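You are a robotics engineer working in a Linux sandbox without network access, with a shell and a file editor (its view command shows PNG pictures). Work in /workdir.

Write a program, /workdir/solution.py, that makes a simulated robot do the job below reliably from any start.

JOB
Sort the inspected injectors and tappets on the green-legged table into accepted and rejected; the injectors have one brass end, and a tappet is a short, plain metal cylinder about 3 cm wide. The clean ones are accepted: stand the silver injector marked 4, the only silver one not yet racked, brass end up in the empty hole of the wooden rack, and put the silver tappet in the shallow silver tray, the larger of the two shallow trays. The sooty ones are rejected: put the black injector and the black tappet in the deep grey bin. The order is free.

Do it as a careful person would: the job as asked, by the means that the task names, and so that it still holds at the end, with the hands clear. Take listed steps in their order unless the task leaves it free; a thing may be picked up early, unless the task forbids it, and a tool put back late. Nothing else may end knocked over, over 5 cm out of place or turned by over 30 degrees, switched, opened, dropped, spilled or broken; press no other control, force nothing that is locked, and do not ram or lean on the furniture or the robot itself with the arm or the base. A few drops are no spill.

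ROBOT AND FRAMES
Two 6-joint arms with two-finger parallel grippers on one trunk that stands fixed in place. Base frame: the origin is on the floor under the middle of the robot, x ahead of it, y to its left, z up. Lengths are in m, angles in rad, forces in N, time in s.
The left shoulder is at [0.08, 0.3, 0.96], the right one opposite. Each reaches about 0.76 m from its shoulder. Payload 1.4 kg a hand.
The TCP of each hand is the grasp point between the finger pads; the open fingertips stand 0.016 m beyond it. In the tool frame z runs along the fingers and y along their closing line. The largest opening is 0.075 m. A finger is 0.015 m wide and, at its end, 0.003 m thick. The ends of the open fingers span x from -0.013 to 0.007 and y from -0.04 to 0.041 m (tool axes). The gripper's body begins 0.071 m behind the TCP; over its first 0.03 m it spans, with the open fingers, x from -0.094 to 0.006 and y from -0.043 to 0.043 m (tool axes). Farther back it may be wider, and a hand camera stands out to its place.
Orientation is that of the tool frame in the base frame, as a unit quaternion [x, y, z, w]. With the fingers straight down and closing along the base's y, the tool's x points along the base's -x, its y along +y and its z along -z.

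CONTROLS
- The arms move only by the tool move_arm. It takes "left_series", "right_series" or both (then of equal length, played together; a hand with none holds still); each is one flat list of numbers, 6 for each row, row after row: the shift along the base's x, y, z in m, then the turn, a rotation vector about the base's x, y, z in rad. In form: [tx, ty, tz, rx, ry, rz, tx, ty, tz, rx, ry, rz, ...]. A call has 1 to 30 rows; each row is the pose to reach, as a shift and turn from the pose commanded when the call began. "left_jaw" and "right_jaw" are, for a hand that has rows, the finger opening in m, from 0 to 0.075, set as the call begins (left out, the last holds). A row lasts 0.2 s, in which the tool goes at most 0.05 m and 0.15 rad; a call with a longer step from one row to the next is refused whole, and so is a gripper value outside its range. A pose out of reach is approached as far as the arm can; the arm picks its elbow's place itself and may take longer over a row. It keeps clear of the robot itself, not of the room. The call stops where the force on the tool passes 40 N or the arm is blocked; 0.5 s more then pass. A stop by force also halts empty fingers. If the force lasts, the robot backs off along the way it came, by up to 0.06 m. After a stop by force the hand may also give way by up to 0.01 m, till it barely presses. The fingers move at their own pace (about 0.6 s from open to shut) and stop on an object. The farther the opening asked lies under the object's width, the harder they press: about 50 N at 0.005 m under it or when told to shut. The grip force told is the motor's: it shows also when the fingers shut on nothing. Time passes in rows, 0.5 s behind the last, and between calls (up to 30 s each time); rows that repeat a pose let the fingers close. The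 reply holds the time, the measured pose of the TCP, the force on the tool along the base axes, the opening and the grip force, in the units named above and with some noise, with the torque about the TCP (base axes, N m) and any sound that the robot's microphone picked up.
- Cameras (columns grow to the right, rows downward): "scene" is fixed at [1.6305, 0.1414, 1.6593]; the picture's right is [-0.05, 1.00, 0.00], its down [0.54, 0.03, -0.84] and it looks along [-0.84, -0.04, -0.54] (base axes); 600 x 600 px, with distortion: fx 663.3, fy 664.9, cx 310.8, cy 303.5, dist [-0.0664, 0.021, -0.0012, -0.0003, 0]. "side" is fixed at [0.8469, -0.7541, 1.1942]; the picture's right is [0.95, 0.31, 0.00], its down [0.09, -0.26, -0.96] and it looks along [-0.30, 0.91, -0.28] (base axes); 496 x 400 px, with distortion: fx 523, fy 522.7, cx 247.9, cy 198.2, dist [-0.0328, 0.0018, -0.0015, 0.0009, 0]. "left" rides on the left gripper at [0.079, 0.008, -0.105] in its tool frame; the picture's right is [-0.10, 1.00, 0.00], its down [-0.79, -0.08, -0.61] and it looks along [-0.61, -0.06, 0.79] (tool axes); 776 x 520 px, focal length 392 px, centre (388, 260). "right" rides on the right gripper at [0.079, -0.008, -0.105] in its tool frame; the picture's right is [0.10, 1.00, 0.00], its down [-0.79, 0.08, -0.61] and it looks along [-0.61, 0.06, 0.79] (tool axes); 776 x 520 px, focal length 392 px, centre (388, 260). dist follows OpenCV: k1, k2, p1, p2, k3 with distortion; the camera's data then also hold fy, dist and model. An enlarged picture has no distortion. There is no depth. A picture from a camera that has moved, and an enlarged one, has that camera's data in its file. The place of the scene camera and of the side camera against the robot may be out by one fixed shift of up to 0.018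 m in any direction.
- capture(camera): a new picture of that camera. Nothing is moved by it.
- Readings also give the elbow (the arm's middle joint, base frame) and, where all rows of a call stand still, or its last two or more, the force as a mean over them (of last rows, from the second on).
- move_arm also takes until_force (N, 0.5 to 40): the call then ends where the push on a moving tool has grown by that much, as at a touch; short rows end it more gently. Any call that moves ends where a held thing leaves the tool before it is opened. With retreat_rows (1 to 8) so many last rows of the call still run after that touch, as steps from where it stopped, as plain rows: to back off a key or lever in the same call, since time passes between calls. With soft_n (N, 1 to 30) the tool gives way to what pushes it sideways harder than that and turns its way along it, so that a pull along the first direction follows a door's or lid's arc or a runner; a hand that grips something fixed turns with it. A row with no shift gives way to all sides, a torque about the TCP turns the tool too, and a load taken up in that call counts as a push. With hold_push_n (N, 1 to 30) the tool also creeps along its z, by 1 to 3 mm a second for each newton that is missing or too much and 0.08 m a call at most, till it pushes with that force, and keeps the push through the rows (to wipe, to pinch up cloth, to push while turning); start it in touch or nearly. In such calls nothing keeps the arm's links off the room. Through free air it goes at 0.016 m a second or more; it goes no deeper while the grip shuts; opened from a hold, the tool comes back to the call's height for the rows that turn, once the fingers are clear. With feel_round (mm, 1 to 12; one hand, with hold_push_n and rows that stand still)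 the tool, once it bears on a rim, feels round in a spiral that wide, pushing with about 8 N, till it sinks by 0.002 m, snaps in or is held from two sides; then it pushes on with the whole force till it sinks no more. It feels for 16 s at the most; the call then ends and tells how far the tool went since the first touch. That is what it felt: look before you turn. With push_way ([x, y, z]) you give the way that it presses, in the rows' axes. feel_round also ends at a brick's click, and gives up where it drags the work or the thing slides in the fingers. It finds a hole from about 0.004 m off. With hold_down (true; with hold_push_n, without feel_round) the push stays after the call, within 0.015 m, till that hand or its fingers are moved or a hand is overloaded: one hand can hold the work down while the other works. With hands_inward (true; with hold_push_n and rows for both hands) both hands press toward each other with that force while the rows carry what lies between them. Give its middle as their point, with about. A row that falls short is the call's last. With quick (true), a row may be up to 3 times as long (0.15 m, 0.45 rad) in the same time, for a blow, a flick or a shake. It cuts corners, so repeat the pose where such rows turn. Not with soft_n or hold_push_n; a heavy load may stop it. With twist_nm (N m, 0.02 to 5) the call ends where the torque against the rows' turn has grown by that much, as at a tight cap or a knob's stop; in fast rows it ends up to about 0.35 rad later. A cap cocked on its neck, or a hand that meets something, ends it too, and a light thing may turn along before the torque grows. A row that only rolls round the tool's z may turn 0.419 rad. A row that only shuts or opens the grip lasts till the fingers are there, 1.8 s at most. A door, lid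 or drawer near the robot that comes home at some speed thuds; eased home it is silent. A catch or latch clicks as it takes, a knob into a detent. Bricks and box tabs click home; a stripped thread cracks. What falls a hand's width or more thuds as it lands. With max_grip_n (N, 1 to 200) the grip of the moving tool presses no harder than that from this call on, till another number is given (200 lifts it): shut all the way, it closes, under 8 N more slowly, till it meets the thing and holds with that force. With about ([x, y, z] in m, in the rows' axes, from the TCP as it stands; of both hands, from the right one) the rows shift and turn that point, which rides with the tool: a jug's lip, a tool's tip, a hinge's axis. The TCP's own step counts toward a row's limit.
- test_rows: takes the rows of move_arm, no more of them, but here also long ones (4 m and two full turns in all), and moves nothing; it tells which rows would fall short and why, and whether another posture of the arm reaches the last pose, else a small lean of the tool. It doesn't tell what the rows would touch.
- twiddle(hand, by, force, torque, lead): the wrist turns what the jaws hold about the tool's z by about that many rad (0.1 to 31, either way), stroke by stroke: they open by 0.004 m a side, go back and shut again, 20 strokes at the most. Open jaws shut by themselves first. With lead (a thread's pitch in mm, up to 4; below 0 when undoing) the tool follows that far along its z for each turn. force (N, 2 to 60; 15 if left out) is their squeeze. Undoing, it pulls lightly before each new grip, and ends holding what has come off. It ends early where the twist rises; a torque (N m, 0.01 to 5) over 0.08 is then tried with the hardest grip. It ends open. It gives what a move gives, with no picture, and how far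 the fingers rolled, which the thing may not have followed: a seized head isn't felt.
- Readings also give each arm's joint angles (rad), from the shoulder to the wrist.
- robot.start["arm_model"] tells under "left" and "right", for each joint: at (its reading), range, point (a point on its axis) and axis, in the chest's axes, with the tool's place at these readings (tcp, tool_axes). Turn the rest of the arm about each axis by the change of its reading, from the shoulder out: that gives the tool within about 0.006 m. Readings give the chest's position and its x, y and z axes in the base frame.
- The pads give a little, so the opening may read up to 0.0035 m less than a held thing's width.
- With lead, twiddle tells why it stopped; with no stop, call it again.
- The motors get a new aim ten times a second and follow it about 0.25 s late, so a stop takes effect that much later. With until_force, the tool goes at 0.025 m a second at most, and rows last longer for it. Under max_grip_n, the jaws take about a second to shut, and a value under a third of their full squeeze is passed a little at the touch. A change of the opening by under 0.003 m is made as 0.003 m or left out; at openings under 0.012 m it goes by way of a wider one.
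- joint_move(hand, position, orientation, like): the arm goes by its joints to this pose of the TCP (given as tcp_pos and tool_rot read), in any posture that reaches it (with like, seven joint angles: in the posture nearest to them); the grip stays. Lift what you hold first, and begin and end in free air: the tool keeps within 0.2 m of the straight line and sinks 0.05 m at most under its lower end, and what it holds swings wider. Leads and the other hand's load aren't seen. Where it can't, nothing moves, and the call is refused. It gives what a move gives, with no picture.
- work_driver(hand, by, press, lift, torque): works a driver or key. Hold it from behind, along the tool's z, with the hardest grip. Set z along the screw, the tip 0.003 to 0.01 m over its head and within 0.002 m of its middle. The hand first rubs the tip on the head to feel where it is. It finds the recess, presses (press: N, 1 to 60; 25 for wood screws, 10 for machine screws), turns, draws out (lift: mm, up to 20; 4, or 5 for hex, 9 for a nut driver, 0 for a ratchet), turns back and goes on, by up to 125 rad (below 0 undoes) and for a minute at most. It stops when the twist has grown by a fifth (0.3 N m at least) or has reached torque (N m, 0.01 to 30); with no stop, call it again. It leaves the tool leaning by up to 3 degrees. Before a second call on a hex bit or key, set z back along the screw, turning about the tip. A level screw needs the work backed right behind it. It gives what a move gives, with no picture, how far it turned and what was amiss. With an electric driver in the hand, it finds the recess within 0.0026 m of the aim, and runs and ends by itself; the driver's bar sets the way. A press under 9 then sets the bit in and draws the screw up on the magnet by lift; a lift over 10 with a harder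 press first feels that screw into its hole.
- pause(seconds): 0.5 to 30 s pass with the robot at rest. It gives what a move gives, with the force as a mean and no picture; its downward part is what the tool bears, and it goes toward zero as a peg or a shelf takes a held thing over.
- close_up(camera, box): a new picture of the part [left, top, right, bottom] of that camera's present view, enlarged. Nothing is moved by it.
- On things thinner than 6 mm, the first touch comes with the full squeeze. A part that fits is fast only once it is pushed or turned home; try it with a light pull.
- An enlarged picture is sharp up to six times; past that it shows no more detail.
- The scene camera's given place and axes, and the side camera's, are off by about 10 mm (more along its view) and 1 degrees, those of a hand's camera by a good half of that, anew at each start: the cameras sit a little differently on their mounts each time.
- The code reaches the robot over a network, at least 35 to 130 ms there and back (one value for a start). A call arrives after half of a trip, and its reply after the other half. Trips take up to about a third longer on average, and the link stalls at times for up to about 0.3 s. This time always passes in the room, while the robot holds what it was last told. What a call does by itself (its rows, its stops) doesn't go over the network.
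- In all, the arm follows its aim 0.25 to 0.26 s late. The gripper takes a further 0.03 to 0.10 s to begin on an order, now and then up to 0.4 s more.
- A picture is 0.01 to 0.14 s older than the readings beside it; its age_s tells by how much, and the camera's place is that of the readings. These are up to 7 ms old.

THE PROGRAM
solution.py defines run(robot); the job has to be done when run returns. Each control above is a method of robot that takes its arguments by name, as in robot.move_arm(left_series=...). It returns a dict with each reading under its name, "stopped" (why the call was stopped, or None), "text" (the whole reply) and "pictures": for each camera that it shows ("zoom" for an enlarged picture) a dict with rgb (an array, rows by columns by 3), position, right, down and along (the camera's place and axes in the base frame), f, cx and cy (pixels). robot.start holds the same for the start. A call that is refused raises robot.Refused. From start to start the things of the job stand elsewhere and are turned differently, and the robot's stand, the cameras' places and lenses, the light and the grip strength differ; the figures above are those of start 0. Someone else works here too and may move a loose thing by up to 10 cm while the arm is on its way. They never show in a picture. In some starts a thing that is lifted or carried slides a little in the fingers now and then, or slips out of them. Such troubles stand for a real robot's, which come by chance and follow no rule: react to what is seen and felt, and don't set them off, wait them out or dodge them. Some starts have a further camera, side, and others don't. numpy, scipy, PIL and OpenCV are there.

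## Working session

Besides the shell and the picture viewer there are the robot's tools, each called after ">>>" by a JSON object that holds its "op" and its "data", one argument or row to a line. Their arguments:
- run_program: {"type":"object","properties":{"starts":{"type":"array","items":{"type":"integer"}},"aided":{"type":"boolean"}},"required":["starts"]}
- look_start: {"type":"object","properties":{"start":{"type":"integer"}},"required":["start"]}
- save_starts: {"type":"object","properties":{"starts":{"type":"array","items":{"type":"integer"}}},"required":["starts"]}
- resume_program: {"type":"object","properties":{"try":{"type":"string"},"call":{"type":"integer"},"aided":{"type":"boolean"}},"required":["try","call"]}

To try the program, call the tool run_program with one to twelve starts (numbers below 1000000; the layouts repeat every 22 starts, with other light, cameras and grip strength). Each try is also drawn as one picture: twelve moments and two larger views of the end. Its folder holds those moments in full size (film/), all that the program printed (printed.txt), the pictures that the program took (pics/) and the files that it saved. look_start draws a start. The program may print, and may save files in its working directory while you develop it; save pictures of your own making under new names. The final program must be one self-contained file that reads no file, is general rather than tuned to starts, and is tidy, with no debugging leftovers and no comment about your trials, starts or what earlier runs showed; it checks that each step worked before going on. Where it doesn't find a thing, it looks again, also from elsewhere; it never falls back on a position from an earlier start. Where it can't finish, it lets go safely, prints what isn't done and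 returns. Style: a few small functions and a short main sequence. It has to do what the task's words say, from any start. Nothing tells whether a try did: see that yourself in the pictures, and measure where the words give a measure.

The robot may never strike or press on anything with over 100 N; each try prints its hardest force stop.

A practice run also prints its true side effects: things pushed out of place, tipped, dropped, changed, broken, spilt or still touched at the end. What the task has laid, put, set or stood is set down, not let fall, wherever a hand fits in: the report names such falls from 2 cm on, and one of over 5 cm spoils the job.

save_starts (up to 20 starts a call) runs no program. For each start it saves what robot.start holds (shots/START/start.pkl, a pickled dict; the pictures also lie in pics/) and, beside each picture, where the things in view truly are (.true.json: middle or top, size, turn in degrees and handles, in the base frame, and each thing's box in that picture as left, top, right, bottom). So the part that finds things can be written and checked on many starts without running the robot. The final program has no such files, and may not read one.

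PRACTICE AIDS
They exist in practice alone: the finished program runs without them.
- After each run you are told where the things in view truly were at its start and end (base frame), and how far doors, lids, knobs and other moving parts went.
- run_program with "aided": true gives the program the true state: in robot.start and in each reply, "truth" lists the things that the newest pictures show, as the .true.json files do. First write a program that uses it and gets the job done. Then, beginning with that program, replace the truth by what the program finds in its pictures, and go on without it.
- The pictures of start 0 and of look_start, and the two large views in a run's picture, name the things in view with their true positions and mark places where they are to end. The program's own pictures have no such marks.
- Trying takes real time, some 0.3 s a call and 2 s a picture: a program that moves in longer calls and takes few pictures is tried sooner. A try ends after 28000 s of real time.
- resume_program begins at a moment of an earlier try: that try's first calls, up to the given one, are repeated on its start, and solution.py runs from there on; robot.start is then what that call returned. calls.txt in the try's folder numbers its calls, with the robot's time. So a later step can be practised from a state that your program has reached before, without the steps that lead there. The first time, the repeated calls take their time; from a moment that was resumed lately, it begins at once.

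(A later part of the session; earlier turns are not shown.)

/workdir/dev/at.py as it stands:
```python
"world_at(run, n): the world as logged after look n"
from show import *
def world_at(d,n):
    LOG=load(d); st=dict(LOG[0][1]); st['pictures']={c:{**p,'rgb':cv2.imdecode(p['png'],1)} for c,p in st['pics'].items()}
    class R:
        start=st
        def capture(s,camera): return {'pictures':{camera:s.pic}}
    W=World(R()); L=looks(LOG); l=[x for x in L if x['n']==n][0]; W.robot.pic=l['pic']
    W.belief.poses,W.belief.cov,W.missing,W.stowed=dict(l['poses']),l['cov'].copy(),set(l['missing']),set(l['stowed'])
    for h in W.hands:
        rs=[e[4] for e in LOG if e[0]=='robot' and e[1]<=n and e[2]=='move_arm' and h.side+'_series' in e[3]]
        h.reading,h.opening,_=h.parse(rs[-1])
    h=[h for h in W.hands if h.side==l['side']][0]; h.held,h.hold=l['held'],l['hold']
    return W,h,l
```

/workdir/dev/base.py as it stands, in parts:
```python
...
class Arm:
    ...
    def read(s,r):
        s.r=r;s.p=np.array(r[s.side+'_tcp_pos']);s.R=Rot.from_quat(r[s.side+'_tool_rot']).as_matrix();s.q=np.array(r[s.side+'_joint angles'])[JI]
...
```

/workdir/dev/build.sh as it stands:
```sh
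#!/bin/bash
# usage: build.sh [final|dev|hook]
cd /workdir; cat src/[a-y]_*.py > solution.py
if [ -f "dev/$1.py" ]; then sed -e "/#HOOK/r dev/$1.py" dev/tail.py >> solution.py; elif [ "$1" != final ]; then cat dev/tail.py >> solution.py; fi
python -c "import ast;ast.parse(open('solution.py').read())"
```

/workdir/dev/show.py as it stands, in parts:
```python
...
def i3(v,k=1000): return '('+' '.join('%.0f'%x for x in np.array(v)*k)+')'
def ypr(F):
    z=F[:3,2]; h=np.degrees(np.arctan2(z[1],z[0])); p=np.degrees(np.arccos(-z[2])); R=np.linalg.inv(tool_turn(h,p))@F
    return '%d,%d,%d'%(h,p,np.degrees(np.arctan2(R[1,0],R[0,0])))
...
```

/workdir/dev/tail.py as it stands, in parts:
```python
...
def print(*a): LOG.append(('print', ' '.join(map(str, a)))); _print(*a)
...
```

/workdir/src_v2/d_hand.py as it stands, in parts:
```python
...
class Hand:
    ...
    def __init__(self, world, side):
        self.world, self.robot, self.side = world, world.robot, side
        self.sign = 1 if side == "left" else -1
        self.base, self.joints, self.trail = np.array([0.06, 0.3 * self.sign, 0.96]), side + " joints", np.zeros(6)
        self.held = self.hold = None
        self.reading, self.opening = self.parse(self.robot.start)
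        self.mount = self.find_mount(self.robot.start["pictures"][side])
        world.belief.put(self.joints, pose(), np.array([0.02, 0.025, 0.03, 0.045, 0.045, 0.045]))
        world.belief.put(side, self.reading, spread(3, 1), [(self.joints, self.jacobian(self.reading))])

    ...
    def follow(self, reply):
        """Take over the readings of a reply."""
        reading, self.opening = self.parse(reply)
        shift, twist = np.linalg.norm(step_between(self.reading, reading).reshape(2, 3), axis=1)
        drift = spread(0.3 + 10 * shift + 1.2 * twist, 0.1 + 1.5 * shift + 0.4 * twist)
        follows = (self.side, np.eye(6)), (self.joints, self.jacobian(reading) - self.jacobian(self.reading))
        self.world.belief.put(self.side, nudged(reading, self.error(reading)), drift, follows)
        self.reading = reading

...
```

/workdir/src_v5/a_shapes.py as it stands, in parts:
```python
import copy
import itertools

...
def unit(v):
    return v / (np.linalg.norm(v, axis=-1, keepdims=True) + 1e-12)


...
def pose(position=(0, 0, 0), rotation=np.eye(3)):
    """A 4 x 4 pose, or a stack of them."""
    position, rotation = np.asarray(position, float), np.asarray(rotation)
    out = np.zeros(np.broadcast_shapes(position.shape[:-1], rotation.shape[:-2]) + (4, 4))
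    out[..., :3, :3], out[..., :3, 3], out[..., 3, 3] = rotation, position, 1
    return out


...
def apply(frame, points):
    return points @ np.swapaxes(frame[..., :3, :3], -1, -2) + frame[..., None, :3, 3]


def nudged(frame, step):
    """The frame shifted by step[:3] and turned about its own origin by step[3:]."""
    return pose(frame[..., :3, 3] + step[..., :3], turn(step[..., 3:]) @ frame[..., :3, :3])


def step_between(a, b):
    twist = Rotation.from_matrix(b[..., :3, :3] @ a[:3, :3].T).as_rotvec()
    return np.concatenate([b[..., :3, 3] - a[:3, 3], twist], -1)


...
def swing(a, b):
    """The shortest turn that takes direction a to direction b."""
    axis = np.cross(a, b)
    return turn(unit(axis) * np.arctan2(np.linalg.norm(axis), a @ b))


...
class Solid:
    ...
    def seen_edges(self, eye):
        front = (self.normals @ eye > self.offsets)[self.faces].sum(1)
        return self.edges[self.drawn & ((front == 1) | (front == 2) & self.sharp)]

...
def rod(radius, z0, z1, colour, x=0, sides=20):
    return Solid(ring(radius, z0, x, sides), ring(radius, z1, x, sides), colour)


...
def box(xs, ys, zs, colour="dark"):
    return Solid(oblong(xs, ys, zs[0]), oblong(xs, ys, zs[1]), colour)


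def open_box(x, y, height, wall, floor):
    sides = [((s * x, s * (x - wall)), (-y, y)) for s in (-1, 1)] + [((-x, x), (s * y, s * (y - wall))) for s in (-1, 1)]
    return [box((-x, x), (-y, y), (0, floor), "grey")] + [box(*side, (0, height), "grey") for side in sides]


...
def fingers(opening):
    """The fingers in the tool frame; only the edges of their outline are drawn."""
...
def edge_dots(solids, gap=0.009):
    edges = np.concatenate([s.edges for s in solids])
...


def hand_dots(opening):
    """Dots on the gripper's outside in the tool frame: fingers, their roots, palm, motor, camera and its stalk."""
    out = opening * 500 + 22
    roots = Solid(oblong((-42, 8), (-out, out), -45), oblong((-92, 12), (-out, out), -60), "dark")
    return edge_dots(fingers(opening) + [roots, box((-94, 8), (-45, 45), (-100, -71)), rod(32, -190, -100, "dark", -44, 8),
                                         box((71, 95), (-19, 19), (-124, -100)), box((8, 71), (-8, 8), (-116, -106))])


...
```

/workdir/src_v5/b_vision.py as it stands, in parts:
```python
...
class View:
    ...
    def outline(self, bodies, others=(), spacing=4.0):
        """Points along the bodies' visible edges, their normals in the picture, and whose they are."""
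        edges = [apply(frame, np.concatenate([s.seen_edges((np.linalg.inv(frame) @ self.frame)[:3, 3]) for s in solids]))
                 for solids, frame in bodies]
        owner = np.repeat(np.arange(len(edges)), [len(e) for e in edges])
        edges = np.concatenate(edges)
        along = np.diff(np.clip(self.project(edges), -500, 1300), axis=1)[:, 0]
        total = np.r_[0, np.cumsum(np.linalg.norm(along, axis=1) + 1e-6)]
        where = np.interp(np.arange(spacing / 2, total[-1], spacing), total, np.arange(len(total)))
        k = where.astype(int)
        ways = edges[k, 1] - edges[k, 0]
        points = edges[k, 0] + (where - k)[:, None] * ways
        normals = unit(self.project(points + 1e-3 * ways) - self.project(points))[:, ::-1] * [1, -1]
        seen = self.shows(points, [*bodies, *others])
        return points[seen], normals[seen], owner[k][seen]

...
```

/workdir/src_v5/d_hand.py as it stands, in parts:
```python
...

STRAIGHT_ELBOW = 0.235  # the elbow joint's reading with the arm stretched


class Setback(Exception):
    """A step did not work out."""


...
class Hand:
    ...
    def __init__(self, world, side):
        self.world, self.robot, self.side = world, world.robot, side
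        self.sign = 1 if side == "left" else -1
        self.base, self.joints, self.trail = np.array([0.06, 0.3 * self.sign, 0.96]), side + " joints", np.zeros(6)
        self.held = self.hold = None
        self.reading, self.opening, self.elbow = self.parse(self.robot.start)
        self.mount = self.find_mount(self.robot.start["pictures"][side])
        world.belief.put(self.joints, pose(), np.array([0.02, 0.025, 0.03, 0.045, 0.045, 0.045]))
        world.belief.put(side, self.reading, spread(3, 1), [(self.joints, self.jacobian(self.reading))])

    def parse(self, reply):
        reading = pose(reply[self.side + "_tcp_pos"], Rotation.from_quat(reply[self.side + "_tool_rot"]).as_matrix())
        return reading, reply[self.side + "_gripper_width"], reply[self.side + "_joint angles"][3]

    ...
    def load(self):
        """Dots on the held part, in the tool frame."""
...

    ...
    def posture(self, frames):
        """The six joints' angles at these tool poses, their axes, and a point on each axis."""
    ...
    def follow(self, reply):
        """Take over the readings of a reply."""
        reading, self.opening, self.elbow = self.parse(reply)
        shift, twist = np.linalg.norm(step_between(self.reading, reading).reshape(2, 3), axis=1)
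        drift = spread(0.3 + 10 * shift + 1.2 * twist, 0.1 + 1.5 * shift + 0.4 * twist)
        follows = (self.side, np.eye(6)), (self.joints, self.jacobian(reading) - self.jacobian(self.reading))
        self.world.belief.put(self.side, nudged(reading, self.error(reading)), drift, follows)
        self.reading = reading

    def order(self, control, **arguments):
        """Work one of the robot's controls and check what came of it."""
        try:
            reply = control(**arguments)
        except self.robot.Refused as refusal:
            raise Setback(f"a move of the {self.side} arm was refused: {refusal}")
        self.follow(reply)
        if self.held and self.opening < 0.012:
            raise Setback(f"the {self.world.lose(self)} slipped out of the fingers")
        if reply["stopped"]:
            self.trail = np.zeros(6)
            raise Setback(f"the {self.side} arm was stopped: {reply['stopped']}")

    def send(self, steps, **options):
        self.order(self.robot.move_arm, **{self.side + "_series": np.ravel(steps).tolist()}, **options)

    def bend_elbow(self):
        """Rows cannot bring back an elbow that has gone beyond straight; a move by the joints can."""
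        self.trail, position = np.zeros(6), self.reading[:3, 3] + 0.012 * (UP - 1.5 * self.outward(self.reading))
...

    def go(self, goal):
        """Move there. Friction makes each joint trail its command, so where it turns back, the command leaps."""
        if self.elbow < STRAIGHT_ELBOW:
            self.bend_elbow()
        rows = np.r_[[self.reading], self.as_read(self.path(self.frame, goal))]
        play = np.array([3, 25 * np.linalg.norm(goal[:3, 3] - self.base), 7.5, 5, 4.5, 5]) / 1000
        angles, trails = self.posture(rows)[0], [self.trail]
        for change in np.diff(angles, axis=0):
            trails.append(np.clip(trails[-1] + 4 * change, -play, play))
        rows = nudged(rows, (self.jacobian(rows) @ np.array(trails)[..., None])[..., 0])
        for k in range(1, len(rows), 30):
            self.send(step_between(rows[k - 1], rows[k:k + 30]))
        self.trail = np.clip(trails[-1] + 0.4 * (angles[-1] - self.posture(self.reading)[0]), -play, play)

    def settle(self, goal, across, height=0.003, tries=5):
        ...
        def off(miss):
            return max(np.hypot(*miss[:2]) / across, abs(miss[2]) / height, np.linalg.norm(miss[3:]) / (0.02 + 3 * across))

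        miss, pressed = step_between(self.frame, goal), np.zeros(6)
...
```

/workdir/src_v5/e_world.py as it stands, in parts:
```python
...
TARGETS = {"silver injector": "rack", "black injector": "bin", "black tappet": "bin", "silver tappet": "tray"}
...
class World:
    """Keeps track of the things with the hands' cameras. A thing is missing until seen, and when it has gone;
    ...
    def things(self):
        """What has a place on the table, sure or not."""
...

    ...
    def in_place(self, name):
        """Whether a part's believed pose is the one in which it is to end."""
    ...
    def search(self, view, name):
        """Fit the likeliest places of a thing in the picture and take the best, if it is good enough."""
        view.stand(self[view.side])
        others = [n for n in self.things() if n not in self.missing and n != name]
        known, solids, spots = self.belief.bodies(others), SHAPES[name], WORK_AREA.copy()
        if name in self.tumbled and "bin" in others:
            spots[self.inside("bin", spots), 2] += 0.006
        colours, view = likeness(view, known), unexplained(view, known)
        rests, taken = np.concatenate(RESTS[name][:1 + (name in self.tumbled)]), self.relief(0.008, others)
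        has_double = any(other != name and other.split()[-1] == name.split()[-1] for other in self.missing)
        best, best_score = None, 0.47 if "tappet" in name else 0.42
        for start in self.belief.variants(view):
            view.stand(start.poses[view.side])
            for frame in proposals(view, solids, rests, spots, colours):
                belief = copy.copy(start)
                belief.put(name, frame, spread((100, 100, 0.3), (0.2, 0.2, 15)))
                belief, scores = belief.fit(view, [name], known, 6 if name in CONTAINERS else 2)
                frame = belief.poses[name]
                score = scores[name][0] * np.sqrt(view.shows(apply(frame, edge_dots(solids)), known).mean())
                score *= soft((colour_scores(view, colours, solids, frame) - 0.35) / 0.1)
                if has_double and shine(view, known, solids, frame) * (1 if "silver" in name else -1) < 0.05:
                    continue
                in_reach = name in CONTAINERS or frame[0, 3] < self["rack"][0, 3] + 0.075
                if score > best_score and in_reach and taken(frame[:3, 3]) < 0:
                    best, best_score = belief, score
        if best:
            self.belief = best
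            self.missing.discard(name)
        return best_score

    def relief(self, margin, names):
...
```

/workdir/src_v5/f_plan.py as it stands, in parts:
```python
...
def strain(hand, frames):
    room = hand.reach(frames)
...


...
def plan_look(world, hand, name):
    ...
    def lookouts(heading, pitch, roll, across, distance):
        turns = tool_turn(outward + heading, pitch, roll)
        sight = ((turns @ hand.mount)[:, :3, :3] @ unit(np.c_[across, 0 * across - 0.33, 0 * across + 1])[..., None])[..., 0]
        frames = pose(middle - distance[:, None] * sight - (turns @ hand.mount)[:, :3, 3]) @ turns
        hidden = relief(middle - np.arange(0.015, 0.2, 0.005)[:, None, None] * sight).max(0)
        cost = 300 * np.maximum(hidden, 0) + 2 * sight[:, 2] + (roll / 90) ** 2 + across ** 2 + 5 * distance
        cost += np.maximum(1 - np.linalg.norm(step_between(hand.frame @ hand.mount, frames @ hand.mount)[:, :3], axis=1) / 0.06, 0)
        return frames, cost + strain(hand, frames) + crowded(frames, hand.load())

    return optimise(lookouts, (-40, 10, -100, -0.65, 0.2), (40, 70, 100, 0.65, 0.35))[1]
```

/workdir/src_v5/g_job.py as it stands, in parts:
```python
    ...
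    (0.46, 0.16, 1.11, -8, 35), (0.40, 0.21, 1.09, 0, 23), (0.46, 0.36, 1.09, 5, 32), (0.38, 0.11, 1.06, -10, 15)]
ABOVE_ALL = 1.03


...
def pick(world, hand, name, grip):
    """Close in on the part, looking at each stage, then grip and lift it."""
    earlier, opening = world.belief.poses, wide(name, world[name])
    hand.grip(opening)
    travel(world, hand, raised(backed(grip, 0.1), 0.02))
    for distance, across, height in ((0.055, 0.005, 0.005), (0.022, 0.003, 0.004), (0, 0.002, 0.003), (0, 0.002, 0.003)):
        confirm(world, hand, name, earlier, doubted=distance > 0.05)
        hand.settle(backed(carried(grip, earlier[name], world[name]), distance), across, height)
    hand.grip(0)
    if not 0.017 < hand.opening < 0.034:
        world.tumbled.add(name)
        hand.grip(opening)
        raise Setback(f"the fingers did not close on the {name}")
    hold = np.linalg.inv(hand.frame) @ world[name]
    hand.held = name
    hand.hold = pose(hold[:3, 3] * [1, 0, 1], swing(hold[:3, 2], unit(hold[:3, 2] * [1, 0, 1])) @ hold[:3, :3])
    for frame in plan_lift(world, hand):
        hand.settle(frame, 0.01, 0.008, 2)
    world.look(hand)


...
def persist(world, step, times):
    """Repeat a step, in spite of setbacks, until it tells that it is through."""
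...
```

>>> {"op": "resume_program", "data": {
  "try": "runs/011_start13",
  "call": 168
}}

```text
start 13: the program ran to its end; ended at 361 s after 4 calls; force stops 0; side effects: injector is still touched; picture: runs/018_start13/film.png
truly, at the start (base frame, m): diesel injector middle [0.54, -0.071, 0.902], turned 57.0 degrees; injector rack fourth hole top [0.69, -0.067, 0.855], turned -90.0 degrees; bucket tappet middle [0.645, 0.157, 0.862], turned -10.0 degrees; tappet tray middle [0.604, 0.322, 0.861], turned 31.0 degrees; sooty injector middle [0.557, -0.164, 0.864], turned -69.0 degrees; parts bin middle [0.715, -0.2, 0.885], turned -180.0 degrees; sooty tappet middle [0.526, -0.395, 0.862], turned -99.0 degrees; diesel injector middle [0.69, 0.077, 0.908], turned 180.0 degrees; diesel injector middle [0.69, 0.029, 0.908], turned -180.0 degrees; diesel injector middle [0.69, -0.019, 0.908], turned -180.0 degrees; injector rack middle [0.69, 0.005, 0.875], turned -90.0 degrees
truly, at the end (base frame, m): diesel injector middle [0.662, -0.08, 0.985], turned -51.0 degrees; injector rack fourth hole top [0.69, -0.067, 0.855], turned -90.0 degrees; bucket tappet middle [0.603, 0.324, 0.865], turned -30.0 degrees; tappet tray middle [0.604, 0.322, 0.861], turned 31.0 degrees; sooty injector middle [0.713, -0.219, 0.867], turned -2.0 degrees; parts bin middle [0.715, -0.2, 0.885], turned 180.0 degrees; sooty tappet middle [0.722, -0.15, 0.865], turned -102.0 degrees; diesel injector middle [0.69, -0.019, 0.908], turned -180.0 degrees; diesel injector middle [0.69, 0.029, 0.908], turned -180.0 degrees; injector rack middle [0.69, 0.005, 0.875], turned -90.0 degrees; diesel injector middle [0.69, 0.077, 0.908], turned 180.0 degrees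; spanner middle [0.84, -0.132, 0.853], turned -78.0 degrees; m-ten bolt middle [0.83, 0.075, 0.868], turned -90.0 degrees; m-ten bolt middle [0.83, 0.12, 0.868], turned -90.0 degrees; m-ten bolt middle [0.88, 0.075, 0.868], turned -90.0 degrees; m-ten bolt middle [0.88, 0.12, 0.868], turned -90.0 degrees
{'at': [-0.00541, 0.46618, 0.0, 1.63101, 1.04301, 1.56713, -0.00576], 'range': [[-2.58309, 3.01942], [-1.53589, 2.05949], [0.0, 0.0], [0.03491, 3.05433], [-1.53589, 1.53589], [0.03491, 3.10669], [-2.05949, 2.05949]], 'point': [[0.06, -0.3, -0.0409], [0.08, -0.3001, 0.0], [0.08, -0.3001, 0.0], [0.1987, -0.3007, 0.2358], [0.4406, -0.302, 0.1646], [0.4802, -0.3023, 0.0906], [0.4408, -0.3019, 0.0553]], 'axis': [[0.0, 0.0, 1.0], [0.0054, 1.0, 0.0], [0.0, 0.0, 0.0], [0.0054, 1.0, 0.0], [0.0054, 1.0, 0.0], [-1.0, 0.0054, -0.0012], [0.0012, 0.0037, -1.0]], 'slides': [False, False, False, False, False, False, False], 'tcp': [0.3969, -0.3015, -0.0758], 'tool_axes': [[-1.0, -0.0004, -0.0012], [-0.0004, 1.0, 0.0037], [0.0012, 0.0037, -1.0]]}
0.018 [ 0.674 -0.078  1.025] [0.6757, -0.0786, 0.9959] [0.26, 1.257, 0.0, 0.037, 0.904, 1.173, -0.204] None time: 357.9 left_tcp_pos: [0.4633, 0.1591, 1.1061] left_tool_rot: [0.066, 0.953, -0.032, 0.295] left_force: [1.1, 0.8, -1.0] left_moment: [-0.04, -0.03, 0.08] l
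0.04 [ 0.654 -0.085  1.043] [0.6654, -0.0821, 1.0089] [0.257, 1.22, 0.0, 0.04, 0.96, 1.169, -0.209] None time: 358.8 left_tcp_pos: [0.4633, 0.1591, 1.1061] left_tool_rot: [0.066, 0.953, -0.032, 0.295] left_force: [0.3, 0.6, -1.1] left_moment: [-0.06, -0.01, 0.01] l
0.08 [ 0.616 -0.099  1.053] [0.6632, -0.083, 1.0101] [0.257, 1.215, 0.0, 0.04, 0.97, 1.169, -0.211] None time: 359.8 left_tcp_pos: [0.4633, 0.1591, 1.1061] left_tool_rot: [0.065, 0.953, -0.032, 0.295] left_force: [0.3, 0.7, -1.9] left_moment: [-0.05, -0.03, 0.01] l
0.14 [ 0.56  -0.119  1.073] [0.6632, -0.083, 1.0101] [0.257, 1.215, 0.0, 0.04, 0.97, 1.169, -0.211] None time: 360.8 left_tcp_pos: [0.4633, 0.1591, 1.1061] left_tool_rot: [0.065, 0.953, -0.032, 0.295] left_force: [0.5, 0.9, -0.3] left_moment: [-0.06, -0.03, 0.02] l
```

```bash
cd /workdir && cat > solution.py <<'E'
import numpy as np
def run(robot):
    r = robot.start
    p = np.array(r['right_tcp_pos']); rot = list(r['right_tool_rot'])
    out = (p - [0.06, -0.3, 0.96]) * [1, 1, 0]; out /= np.linalg.norm(out)
    like = [-0.005, 0.466, 0.0, 1.632, 1.044, 1.567, -0.005]
    def show(tag, r):
        print(tag, r.get('right_tcp_pos'), r.get('right_joint angles'), r['stopped'], '|', ' / '.join(l for l in r['text'].split('\n') if not l.startswith(('left_', 'right_', 'chest')))[:400])
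    show('test', robot.test_rows(right_series=np.r_[-0.1 * out + [0, 0, .05], 0, 0, 0].tolist()))
    for tag, k in (('nolike', dict(position=(p + [0, 0, .05] - 0.1 * out).tolist(), orientation=rot)),
                   ('far', dict(position=[0.46, -0.16, 1.11], orientation=[-0.066, 0.953, 0.032, 0.295], like=like)),
                   ('far2', dict(position=[0.46, -0.16, 1.11], orientation=[-0.066, 0.953, 0.032, 0.295]))):
        try:
            r = robot.joint_move(hand='right', **k); show(tag, r)
            if r['right_joint angles'][3] > 0.3: break
        except robot.Refused as e:
            print(tag, 'refused', e)
E
```

```text
(no output)
```

>>> {"op": "resume_program", "data": {
  "try": "runs/011_start13",
  "call": 168
}}

```text
start 13: the program ran to its end; ended at 360 s after 4 calls; force stops 0; side effects: injector is still touched; picture: runs/019_start13/film.png
truly, at the start (base frame, m): diesel injector middle [0.54, -0.071, 0.902], turned 57.0 degrees; injector rack fourth hole top [0.69, -0.067, 0.855], turned -90.0 degrees; bucket tappet middle [0.645, 0.157, 0.862], turned -10.0 degrees; tappet tray middle [0.604, 0.322, 0.861], turned 31.0 degrees; sooty injector middle [0.557, -0.164, 0.864], turned -69.0 degrees; parts bin middle [0.715, -0.2, 0.885], turned -180.0 degrees; sooty tappet middle [0.526, -0.395, 0.862], turned -99.0 degrees; diesel injector middle [0.69, 0.077, 0.908], turned 180.0 degrees; diesel injector middle [0.69, 0.029, 0.908], turned -180.0 degrees; diesel injector middle [0.69, -0.019, 0.908], turned -180.0 degrees; injector rack middle [0.69, 0.005, 0.875], turned -90.0 degrees
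truly, at the end (base frame, m): diesel injector middle [0.516, -0.139, 1.102], turned -79.0 degrees; injector rack fourth hole top [0.69, -0.067, 0.855], turned -90.0 degrees; bucket tappet middle [0.603, 0.324, 0.865], turned -30.0 degrees; tappet tray middle [0.604, 0.322, 0.861], turned 31.0 degrees; sooty injector middle [0.713, -0.219, 0.867], turned -2.0 degrees; parts bin middle [0.715, -0.2, 0.885], turned 180.0 degrees; sooty tappet middle [0.722, -0.15, 0.865], turned -102.0 degrees; diesel injector middle [0.69, -0.019, 0.908], turned -180.0 degrees; diesel injector middle [0.69, 0.077, 0.908], turned 180.0 degrees; diesel injector middle [0.69, 0.029, 0.908], turned -180.0 degrees; injector rack middle [0.69, 0.005, 0.875], turned -90.0 degrees; spanner middle [0.84, -0.132, 0.853], turned -78.0 degrees; m-ten bolt middle [0.83, 0.12, 0.868], turned -90.0 degrees; m-ten bolt middle [0.83, 0.075, 0.868], turned -90.0 degrees
test None None None | every row is in reach
nolike [0.6617, -0.0822, 1.0101] [0.258, 1.213, 0.0, 0.04, 0.976, 1.164, -0.22] None | time: 357.8
far [0.5218, -0.1381, 1.1216] [0.351, 0.855, 0.0, 0.026, 1.571, 1.646, 0.136] None | time: 358.9
far2 [0.5218, -0.138, 1.1216] [0.351, 0.855, 0.0, 0.026, 1.571, 1.646, 0.136] None | time: 359.7
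```

```bash
cd /workdir && cat > solution.py <<'E'
import numpy as np
def run(robot):
    r = robot.start
    p = np.array(r['right_tcp_pos'])
    out = (p - [0.06, -0.3, 0.96]) * [1, 1, 0]; out /= np.linalg.norm(out); up = np.array([0, 0, 1.])
    def go(tag, *shifts):
        r = robot.move_arm(right_series=np.array([np.r_[s, 0, 0, 0] for s in shifts]).ravel().tolist())
        print(tag, r['right_tcp_pos'], r['right_joint angles'], r['stopped'], [k[:25] for k in r if 'reach' in k]); return r['right_joint angles'][3]
    go('up', 0.02 * up, 0.04 * up)
    for k in range(3):
        if go('out', 0.01 * out, 0.02 * out) > 0.3: break
    for k in range(2):
        go('down', -0.02 * up)
    go('in', -0.01 * out, -0.02 * out, -0.04 * out)
E
```

```text
(no output)
```

>>> {"op": "resume_program", "data": {
  "try": "runs/011_start13",
  "call": 168
}}

```text
start 13: the program ran to its end; ended at 363 s after 7 calls; force stops 0; side effects: injector is still touched; scrap bin is still touched; picture: runs/020_start13/film.png
truly, at the start (base frame, m): diesel injector middle [0.54, -0.071, 0.902], turned 57.0 degrees; injector rack fourth hole top [0.69, -0.067, 0.855], turned -90.0 degrees; bucket tappet middle [0.645, 0.157, 0.862], turned -10.0 degrees; tappet tray middle [0.604, 0.322, 0.861], turned 31.0 degrees; sooty injector middle [0.557, -0.164, 0.864], turned -69.0 degrees; parts bin middle [0.715, -0.2, 0.885], turned -180.0 degrees; sooty tappet middle [0.526, -0.395, 0.862], turned -99.0 degrees; diesel injector middle [0.69, 0.077, 0.908], turned 180.0 degrees; diesel injector middle [0.69, 0.029, 0.908], turned -180.0 degrees; diesel injector middle [0.69, -0.019, 0.908], turned -180.0 degrees; injector rack middle [0.69, 0.005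, 0.875], turned -90.0 degrees
truly, at the end (base frame, m): diesel injector middle [0.737, -0.041, 0.949], turned -53.0 degrees; injector rack fourth hole top [0.69, -0.067, 0.855], turned -90.0 degrees; bucket tappet middle [0.603, 0.324, 0.865], turned -30.0 degrees; tappet tray middle [0.604, 0.322, 0.861], turned 31.0 degrees; sooty injector middle [0.713, -0.219, 0.867], turned -2.0 degrees; parts bin middle [0.715, -0.2, 0.885], turned 180.0 degrees; sooty tappet middle [0.722, -0.15, 0.865], turned -102.0 degrees; diesel injector middle [0.69, -0.019, 0.908], turned -180.0 degrees; diesel injector middle [0.69, 0.029, 0.908], turned -180.0 degrees; injector rack middle [0.69, 0.005, 0.875], turned -90.0 degrees; diesel injector middle [0.69, 0.077, 0.908], turned 180.0 degrees; spanner middle [0.84, -0.132, 0.853], turned -78.0 degrees; m-ten bolt middle [0.83, 0.075, 0.868], turned -90.0 degrees; m-ten bolt middle [0.88, 0.075, 0.868], turned -90.0 degrees; m-ten bolt middle [0.83, 0.12, 0.868], turned -90.0 degrees; m-ten bolt middle [0.88, 0.12, 0.868], turned -90.0 degrees
up [0.6913, -0.0715, 1.0127] [0.264, 1.26, 0.0, 0.033, 0.799, 1.173, -0.195] None []
out [0.6933, -0.0579, 1.0082] [0.281, 1.279, 0.0, 0.031, 0.761, 1.175, -0.175] None []
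out [0.7079, -0.0518, 1.0058] [0.286, 1.311, 0.0, 0.03, 0.663, 1.192, -0.148] None []
out [0.7283, -0.0438, 1.0024] [0.291, 1.363, 0.0, 0.024, 0.51, 1.216, -0.115] None []
down [0.7303, -0.0427, 0.983] [0.291, 1.395, 0.0, 0.023, 0.499, 1.215, -0.115] None []
down [0.7321, -0.0426, 0.9726] [0.291, 1.414, 0.0, 0.021, 0.489, 1.213, -0.117] None []
in [0.7321, -0.0426, 0.9728] [0.291, 1.414, 0.0, 0.021, 0.489, 1.213, -0.117] None []
```

```bash
cd /workdir && cat > solution.py <<'E'
import numpy as np
def run(robot):
    r = robot.start
    p = np.array(r['right_tcp_pos'])
    out = (p - [0.06, -0.3, 0.96]) * [1, 1, 0]; out /= np.linalg.norm(out); up = np.array([0, 0, 1.])
    def go(tag, *shifts):
        r = robot.move_arm(right_series=np.array([np.r_[s, 0, 0, 0] for s in shifts]).ravel().tolist())
        print(tag, r['right_tcp_pos'], r['right_joint angles'], r['stopped'], [k[:25] for k in r if 'reach' in k]); return r['right_joint angles'][3]
    for k in range(7):
        if go('out', 0.015 * out + 0.008 * up, 0.03 * out + 0.016 * up) > 0.3: break
    go('in', -0.01 * out, -0.02 * out, -0.04 * out)
    go('in', -0.01 * out, -0.02 * out, -0.04 * out)
E
```

```text
(no output)
```

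>>> {"op": "resume_program", "data": {
  "try": "runs/011_start13",
  "call": 168
}}

```text
start 13: the program ran to its end; ended at 366 s after 9 calls; force stops 0; side effects: injector is still touched; picture: runs/021_start13/film.png
truly, at the start (base frame, m): diesel injector middle [0.54, -0.071, 0.902], turned 57.0 degrees; injector rack fourth hole top [0.69, -0.067, 0.855], turned -90.0 degrees; bucket tappet middle [0.645, 0.157, 0.862], turned -10.0 degrees; tappet tray middle [0.604, 0.322, 0.861], turned 31.0 degrees; sooty injector middle [0.557, -0.164, 0.864], turned -69.0 degrees; parts bin middle [0.715, -0.2, 0.885], turned -180.0 degrees; sooty tappet middle [0.526, -0.395, 0.862], turned -99.0 degrees; diesel injector middle [0.69, 0.077, 0.908], turned 180.0 degrees; diesel injector middle [0.69, 0.029, 0.908], turned -180.0 degrees; diesel injector middle [0.69, -0.019, 0.908], turned -180.0 degrees; injector rack middle [0.69, 0.005, 0.875], turned -90.0 degrees
truly, at the end (base frame, m): diesel injector middle [0.733, -0.04, 0.961], turned -54.0 degrees; injector rack fourth hole top [0.69, -0.067, 0.855], turned -90.0 degrees; bucket tappet middle [0.603, 0.324, 0.865], turned -30.0 degrees; tappet tray middle [0.604, 0.322, 0.861], turned 31.0 degrees; sooty injector middle [0.713, -0.219, 0.867], turned -2.0 degrees; parts bin middle [0.715, -0.2, 0.885], turned 180.0 degrees; sooty tappet middle [0.722, -0.15, 0.865], turned -102.0 degrees; diesel injector middle [0.69, -0.019, 0.908], turned -180.0 degrees; diesel injector middle [0.69, 0.029, 0.908], turned -180.0 degrees; injector rack middle [0.69, 0.005, 0.875], turned -90.0 degrees; diesel injector middle [0.69, 0.077, 0.908], turned -180.0 degrees; m-ten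 bolt middle [0.83, 0.075, 0.868], turned -90.0 degrees; spanner middle [0.84, -0.132, 0.853], turned -78.0 degrees; m-ten bolt middle [0.88, 0.075, 0.868], turned -90.0 degrees; m-ten bolt middle [0.83, 0.12, 0.868], turned -90.0 degrees; m-ten bolt middle [0.88, 0.12, 0.868], turned -90.0 degrees
out [0.7072, -0.0536, 0.9771] [0.281, 1.351, 0.0, 0.028, 0.677, 1.173, -0.175] None []
out [0.7285, -0.0443, 0.9951] [0.291, 1.372, 0.0, 0.024, 0.515, 1.215, -0.12] None []
out [0.738, -0.0397, 0.9808] [0.297, 1.346, 0.0, 0.159, 0.387, 1.23, -0.108] None ['right hand out of reach, ']
out [0.738, -0.0398, 0.9804] [0.297, 1.346, 0.0, 0.159, 0.387, 1.23, -0.108] None ['right hand out of reach, ']
out [0.738, -0.0398, 0.9804] [0.297, 1.346, 0.0, 0.159, 0.387, 1.23, -0.108] None ['right hand out of reach, ']
out [0.738, -0.0397, 0.9804] [0.297, 1.346, 0.0, 0.159, 0.387, 1.23, -0.108] None ['right hand out of reach, ']
out [0.738, -0.0397, 0.9804] [0.297, 1.346, 0.0, 0.159, 0.387, 1.23, -0.108] None ['right hand out of reach, ']
in [0.7313, -0.0419, 0.9945] [0.295, 1.367, 0.0, 0.052, 0.48, 1.227, -0.108] None []
in [0.7286, -0.0437, 0.9859] [0.295, 1.372, 0.0, 0.049, 0.508, 1.229, -0.108] stopped in row 3 (right hand): the arm was blocked; the commanded pose is now the measured one []
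```

```bash
cd /workdir; cd dev && cat > d3.py <<'E'
from at import *
W,h,l=world_at('016_start151',200); H={x.side:x for x in W.hands}
def stretch(h,F):
    _,_,p=h.posture(F); return np.linalg.norm(p[...,3,:]-p[...,1,:],axis=-1)
def scan(d,verbose=None):
    L=load(d); last={s:H[s].parse(L[0][1])[0] for s in H}; out=[]
    for e in L:
        if e[0]=='robot' and e[2]=='move_arm':
            s='left' if 'left_series' in e[3] else 'right'; F,_,el=H[s].parse(e[4]); rows=np.reshape(e[3][s+'_series'],(-1,6))
            R=nudged(last[s],rows); oor=[str(e[4][k])[:70] for k in e[4] if 'reach' in k]
            out.append((e[1],el,stretch(H[s],F),stretch(H[s],R).max(),bool(oor)))
            if verbose and verbose[0]<=e[1]<=verbose[1]: print(e[1],s,'elbow',el,'stretch rows',i3(stretch(H[s],R)),'end %.4f'%stretch(H[s],F),oor,i3(F[:3,3]),ypr(F))
            last[s]=F
    return np.array(out)
scan('011_start13',(157,163))
A=[]
for d in sorted(glob.glob('/workdir/runs/01[345]_start*')):
    o=scan(d+'/log.pkl'); A.append(o)
    if o[:,4].any() or o[:,3].max()>.512: print(d[-12:],'oor',int(o[:,4].sum()),'max row stretch %.4f'%o[:,3].max(),'min elbow',o[:,1].min(), o[o[:,4]>0][:,0])
A=np.concatenate(A+[scan(d+'/log.pkl') for d in sorted(glob.glob('/workdir/runs/016_start*'))])
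for lo,hi in((.25,.33),(.33,.45),(.45,.55),(.55,.65),(.65,.8)):
    m=(A[:,1]>=lo)&(A[:,1]<hi); d=A[m,2]-.516*np.cos((A[m,1]-.235)/2); print(lo,hi,m.sum(),'model-true mm: %.1f +- %.1f'%(d.mean()*1000,d.std()*1000),'stretch %.4f'%A[m,2].mean())
E
python d3.py
```

```text
157 right elbow 1.04 stretch rows (476 476 476 476 476) end 0.4752 [] (523 -313 866) -91,21,-178
158 right elbow 0.974 stretch rows (477 480 483 484) end 0.4820 [] (526 -316 884) -90,21,-177
160 right elbow 0.787 stretch rows (482 481 481 482 483 484 486 488 491 493 494 494) end 0.4972 [] (528 -316 1009) -63,22,-147
161 right elbow 0.195 stretch rows (497 497 497 497 497 499 502 503 504 507 508 509 511 510 513 510 512 513 513 513 513 512 510 512 511 512 510 511 512 509) end 0.5162 ['row 29 (row 29: the arm is stretched; short by 0.012 m and 0.052 rad)'] (643 -139 1020) 34,45,-13
162 right elbow 0.038 stretch rows (517 518 518 516 514 512 511 510 510 509 509) end 0.5135 [] (671 -97 1011) 38,55,-2
163 right elbow 0.035 stretch rows (511 509 510 506 503 502 501) end 0.5138 [] (687 -76 1018) 40,61,0
013_start100 oor 1 max row stretch 0.5118 min elbow 0.569 [54.]
014_start114 oor 2 max row stretch 0.5126 min elbow 0.394 [60. 61.]
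014_start117 oor 2 max row stretch 0.5122 min elbow 0.452 [76. 77.]
0.25 0.33 21 model-true mm: 0.4 +- 0.2 stretch 0.5161
0.33 0.45 10 model-true mm: 0.6 +- 0.2 stretch 0.5156
0.45 0.55 25 model-true mm: 0.6 +- 0.2 stretch 0.5111
0.55 0.65 194 model-true mm: 0.6 +- 0.2 stretch 0.5078
0.65 0.8 355 model-true mm: 0.7 +- 0.2 stretch 0.5011
```

```bash
cd /workdir && cat dev/sub.py && python - <<'E'
import re
def sub(f,a,b):
    s=open(f).read(); assert s.count(a)==1,(f,a,s.count(a)); open(f,'w').write(s.replace(a,b))
d='src/d_hand.py'
sub(d,'''STRAIGHT_ELBOW = 0.235  # the elbow joint's reading with the arm stretched


class Setback''','''class Setback''')
sub(d,"self.reading, self.opening, self.elbow = self.parse(self.robot.start)","self.reading, self.opening = self.parse(self.robot.start)")
sub(d,'''reply[self.side + "_gripper_width"], reply[self.side + "_joint angles"][3]''','''reply[self.side + "_gripper_width"]''')
sub(d,"reading, self.opening, self.elbow = self.parse(reply)","reading, self.opening = self.parse(reply)")
sub(d,'''    def order(self, control, **arguments):
        """Work one of the robot's controls and check what came of it."""
        try:
            reply = control(**arguments)
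''','''    def send(self, steps, **options):
        """Play rows and check what came of them."""
        try:
            reply = self.robot.move_arm(**{self.side + "_series": np.ravel(steps).tolist()}, **options)
''')
s=open(d).read(); i=s.index('    def send(self, steps, **options):\n        self.order'); j=s.index('    def go(self, goal):'); open(d,'w').write(s[:i]+s[j:])
sub(d,'''        if self.elbow < STRAIGHT_ELBOW:
            self.bend_elbow()
''','')
sub('src/e_world.py',"        return best_score\n","")
g='src/g_job.py'
sub(g,'''def run(robot):
    world = World(robot)
    persist(world, sort_one, 24)
    persist(world, stand_back, 4)
    for name, target in TARGETS.items():
        why = "not found" if not world.missing.isdisjoint([name, target]) else "could not be put there"
        print(f"{name}: in the {target}" if name in world.stowed else f"NOT DONE: {name} into the {target} ({why})")
''','''def report(world):
    for name, target in TARGETS.items():
        if name in world.stowed:
            print(f"the {name} is in the {target}")
        elif name in world.things() and world.in_place(name):
            print(f"NOT SURE: the {name} was set down in the {target} but cannot be seen there")
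        else:
            lost = [n for n in (name, target) if n in world.missing]
            print(f"NOT DONE: the {name} is not in the {target}" + "".join(f"; the {n} was not found" for n in lost))


def run(robot):
    world = World(robot)
    persist(world, sort_one, 24)
    persist(world, stand_back, 4)
    report(world)
''')
sub('src/a_shapes.py','import copy\n','''"""Sort the injectors and tappets: the clean ones into the rack and the tray, the sooty ones into the bin.

Simple solid models of the things are fitted to the edges in the hand cameras' pictures. That tells where the things
are and also where the hands truly are. Grips and places are planned on these models, approached in stages with a
look at each, and checked afterward. After a setback the program looks again and plans anew. It begins at run().
"""
import copy
''')
E
sed -i 's/h.reading,h.opening,_=h.parse/h.reading,h.opening=h.parse/' dev/at.py
dev/build.sh final; awk 'length>120{print FILENAME":"FNR": "length}' src/*.py; python - <<'E'
import ast,re
s=open('/workdir/solution.py').read(); t=ast.parse(s)
names=[n.name for n in ast.walk(t) if isinstance(n,(ast.FunctionDef,ast.ClassDef))]+[x.id for n in t.body if isinstance(n,ast.Assign) for x in n.targets if isinstance(x,ast.Name)]
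print('used once:',[n for n in names if len(re.findall(r'\b'+n+r'\b',s))<2])
print(sorted([(n.end_lineno-n.lineno+1,n.name) for n in ast.walk(t) if isinstance(n,ast.FunctionDef)])[-10:], len(s.split('\n')))
E
```

```text
def sub(f,a,b):
    s=open('/workdir/src/'+f).read(); assert s.count(a)==1,(f,a,s.count(a)); open('/workdir/src/'+f,'w').write(s.replace(a,b))
def swap(f,start,end,new):
    s=open('/workdir/src/'+f).read(); i=s.index(start); j=s.index(end,i) if end else len(s); open('/workdir/src/'+f,'w').write(s[:i]+new+s[j:])
src/a_shapes.py:143: 121
src/a_shapes.py:202: 123
src/b_vision.py:51: 121
src/d_hand.py:142: 123
src/f_plan.py:150: 125
src/f_plan.py:154: 131
src/g_job.py:69: 121
used once: ['__getitem__']
[(16, 'track'), (17, 'plan_look'), (17, 'settle'), (17, 'travel'), (19, 'pick'), (23, 'plan_pick'), (24, 'put'), (28, 'plan_place'), (28, 'search'), (29, 'fit')] 1120
```

```bash
cd /workdir/dev && python - <<'E'
from sub import *
sub('a_shapes.py','''    sides = [((s * x, s * (x - wall)), (-y, y)) for s in (-1, 1)] + [((-x, x), (s * y, s * (y - wall))) for s in (-1, 1)]
''','''    sides = [((s * x, s * (x - wall)), (-y, y)) for s in (-1, 1)]
    sides += [((-x, x), (s * y, s * (y - wall))) for s in (-1, 1)]
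''')
sub('a_shapes.py','''    return edge_dots(fingers(opening) + [roots, box((-94, 8), (-45, 45), (-100, -71)), rod(32, -190, -100, "dark", -44, 8),
                                         box((71, 95), (-19, 19), (-124, -100)), box((8, 71), (-8, 8), (-116, -106))])
''','''    palm, motor = box((-94, 8), (-45, 45), (-100, -71)), rod(32, -190, -100, "dark", -44, 8)
    camera, stalk = box((71, 95), (-19, 19), (-124, -100)), box((8, 71), (-8, 8), (-116, -106))
    return edge_dots(fingers(opening) + [roots, palm, motor, camera, stalk])
''')
sub('a_shapes.py','''"""Dots on the gripper's outside in the tool frame: fingers, their roots, palm, motor, camera and its stalk."""''','''"""Dots on the gripper's outside, in the tool frame."""''')
sub('b_vision.py','''        edges = [apply(frame, np.concatenate([s.seen_edges((np.linalg.inv(frame) @ self.frame)[:3, 3]) for s in solids]))
                 for solids, frame in bodies]
''','''        eyes = [(np.linalg.inv(frame) @ self.frame)[:3, 3] for _, frame in bodies]
        edges = [apply(frame, np.concatenate([s.seen_edges(eye) for s in solids]))
                 for (solids, frame), eye in zip(bodies, eyes)]
''')
sub('d_hand.py','''            return max(np.hypot(*miss[:2]) / across, abs(miss[2]) / height, np.linalg.norm(miss[3:]) / (0.02 + 3 * across))
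''','''            twist = np.linalg.norm(miss[3:]) / (0.02 + 3 * across)
            return max(np.hypot(*miss[:2]) / across, abs(miss[2]) / height, twist)
''')
sub('f_plan.py','''        sight = ((turns @ hand.mount)[:, :3, :3] @ unit(np.c_[across, 0 * across - 0.33, 0 * across + 1])[..., None])[..., 0]
        frames = pose(middle - distance[:, None] * sight - (turns @ hand.mount)[:, :3, 3]) @ turns
''','''        cameras, rays = turns @ hand.mount, unit(np.c_[across, 0 * across - 0.33, 0 * across + 1])
        sight = (cameras[:, :3, :3] @ rays[..., None])[..., 0]
        frames = pose(middle - distance[:, None] * sight - cameras[:, :3, 3]) @ turns
''')
sub('f_plan.py','''        cost += np.maximum(1 - np.linalg.norm(step_between(hand.frame @ hand.mount, frames @ hand.mount)[:, :3], axis=1) / 0.06, 0)
        return frames, cost + strain(hand, frames) + crowded(frames, hand.load())
''','''        change = np.linalg.norm(((frames - hand.frame) @ hand.mount)[:, :3, 3], axis=1)
        cost += np.maximum(1 - change / 0.06, 0)
        return frames, cost + strain(hand, frames) + crowded(frames, hand.load())
''')
sub('g_job.py','''    hand.held = name
    hand.hold = pose(hold[:3, 3] * [1, 0, 1], swing(hold[:3, 2], unit(hold[:3, 2] * [1, 0, 1])) @ hold[:3, :3])
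''','''    hand.held = name
    hand.hold = pose(hold[:3, 3] * [1, 0, 1], swing(hold[:3, 2], unit(hold[:3, 2] * [1, 0, 1])) @ hold[:3, :3])
''')
E
cd ..; awk 'length>120{print FILENAME":"FNR": "length": "$0}' src/*.py
```

```text
src/g_job.py:69: 121:     for distance, across, height in ((0.055, 0.005, 0.005), (0.022, 0.003, 0.004), (0, 0.002, 0.003), (0, 0.002, 0.003)):
```

```bash
cd /workdir/dev && python - <<'E'
from sub import *
sub('g_job.py','''    for distance, across, height in ((0.055, 0.005, 0.005), (0.022, 0.003, 0.004), (0, 0.002, 0.003), (0, 0.002, 0.003)):
''','''    for distance, across, height in APPROACH:
''')
sub('g_job.py','''ABOVE_ALL = 1.03
''','''ABOVE_ALL = 1.03  # a height of the TCP that passes over everything on the table
APPROACH = [  # stages toward a grip: the distance left, and the allowance across and in height
    (0.055, 0.005, 0.005), (0.022, 0.003, 0.004), (0, 0.002, 0.003), (0, 0.002, 0.003)]
''')
E
cd ..; dev/build.sh final; tail -45 solution.py
```

```text
            if other is not hand:
                travel(world, other, lookout(other), ABOVE_ALL)
        pick(world, hand, name, grip)
    put(world, hand)
    return False


def stand_back(world):
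    """Empty the hands and take them clear of everything."""
    for hand in world.hands:
        if hand.held:
            lay_aside(world, hand)
        travel(world, hand, lookout(hand), ABOVE_ALL)
    return True


def persist(world, step, times):
    """Repeat a step, in spite of setbacks, until it tells that it is through."""
    for _ in range(times):
        try:
            for hand in world.hands:
                if not hand.held and hand.opening < 0.02:
                    hand.grip(LOOSE)
            if step(world):
                return
        except Setback as setback:
            print(setback)


def report(world):
    for name, target in TARGETS.items():
        if name in world.stowed:
            print(f"the {name} is in the {target}")
        elif name in world.things() and world.in_place(name):
            print(f"NOT SURE: the {name} was set down in the {target} but cannot be seen there")
        else:
            lost = [n for n in (name, target) if n in world.missing]
            print(f"NOT DONE: the {name} is not in the {target}" + "".join(f"; the {n} was not found" for n in lost))


def run(robot):
    world = World(robot)
    persist(world, sort_one, 24)
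    persist(world, stand_back, 4)
    report(world)
```

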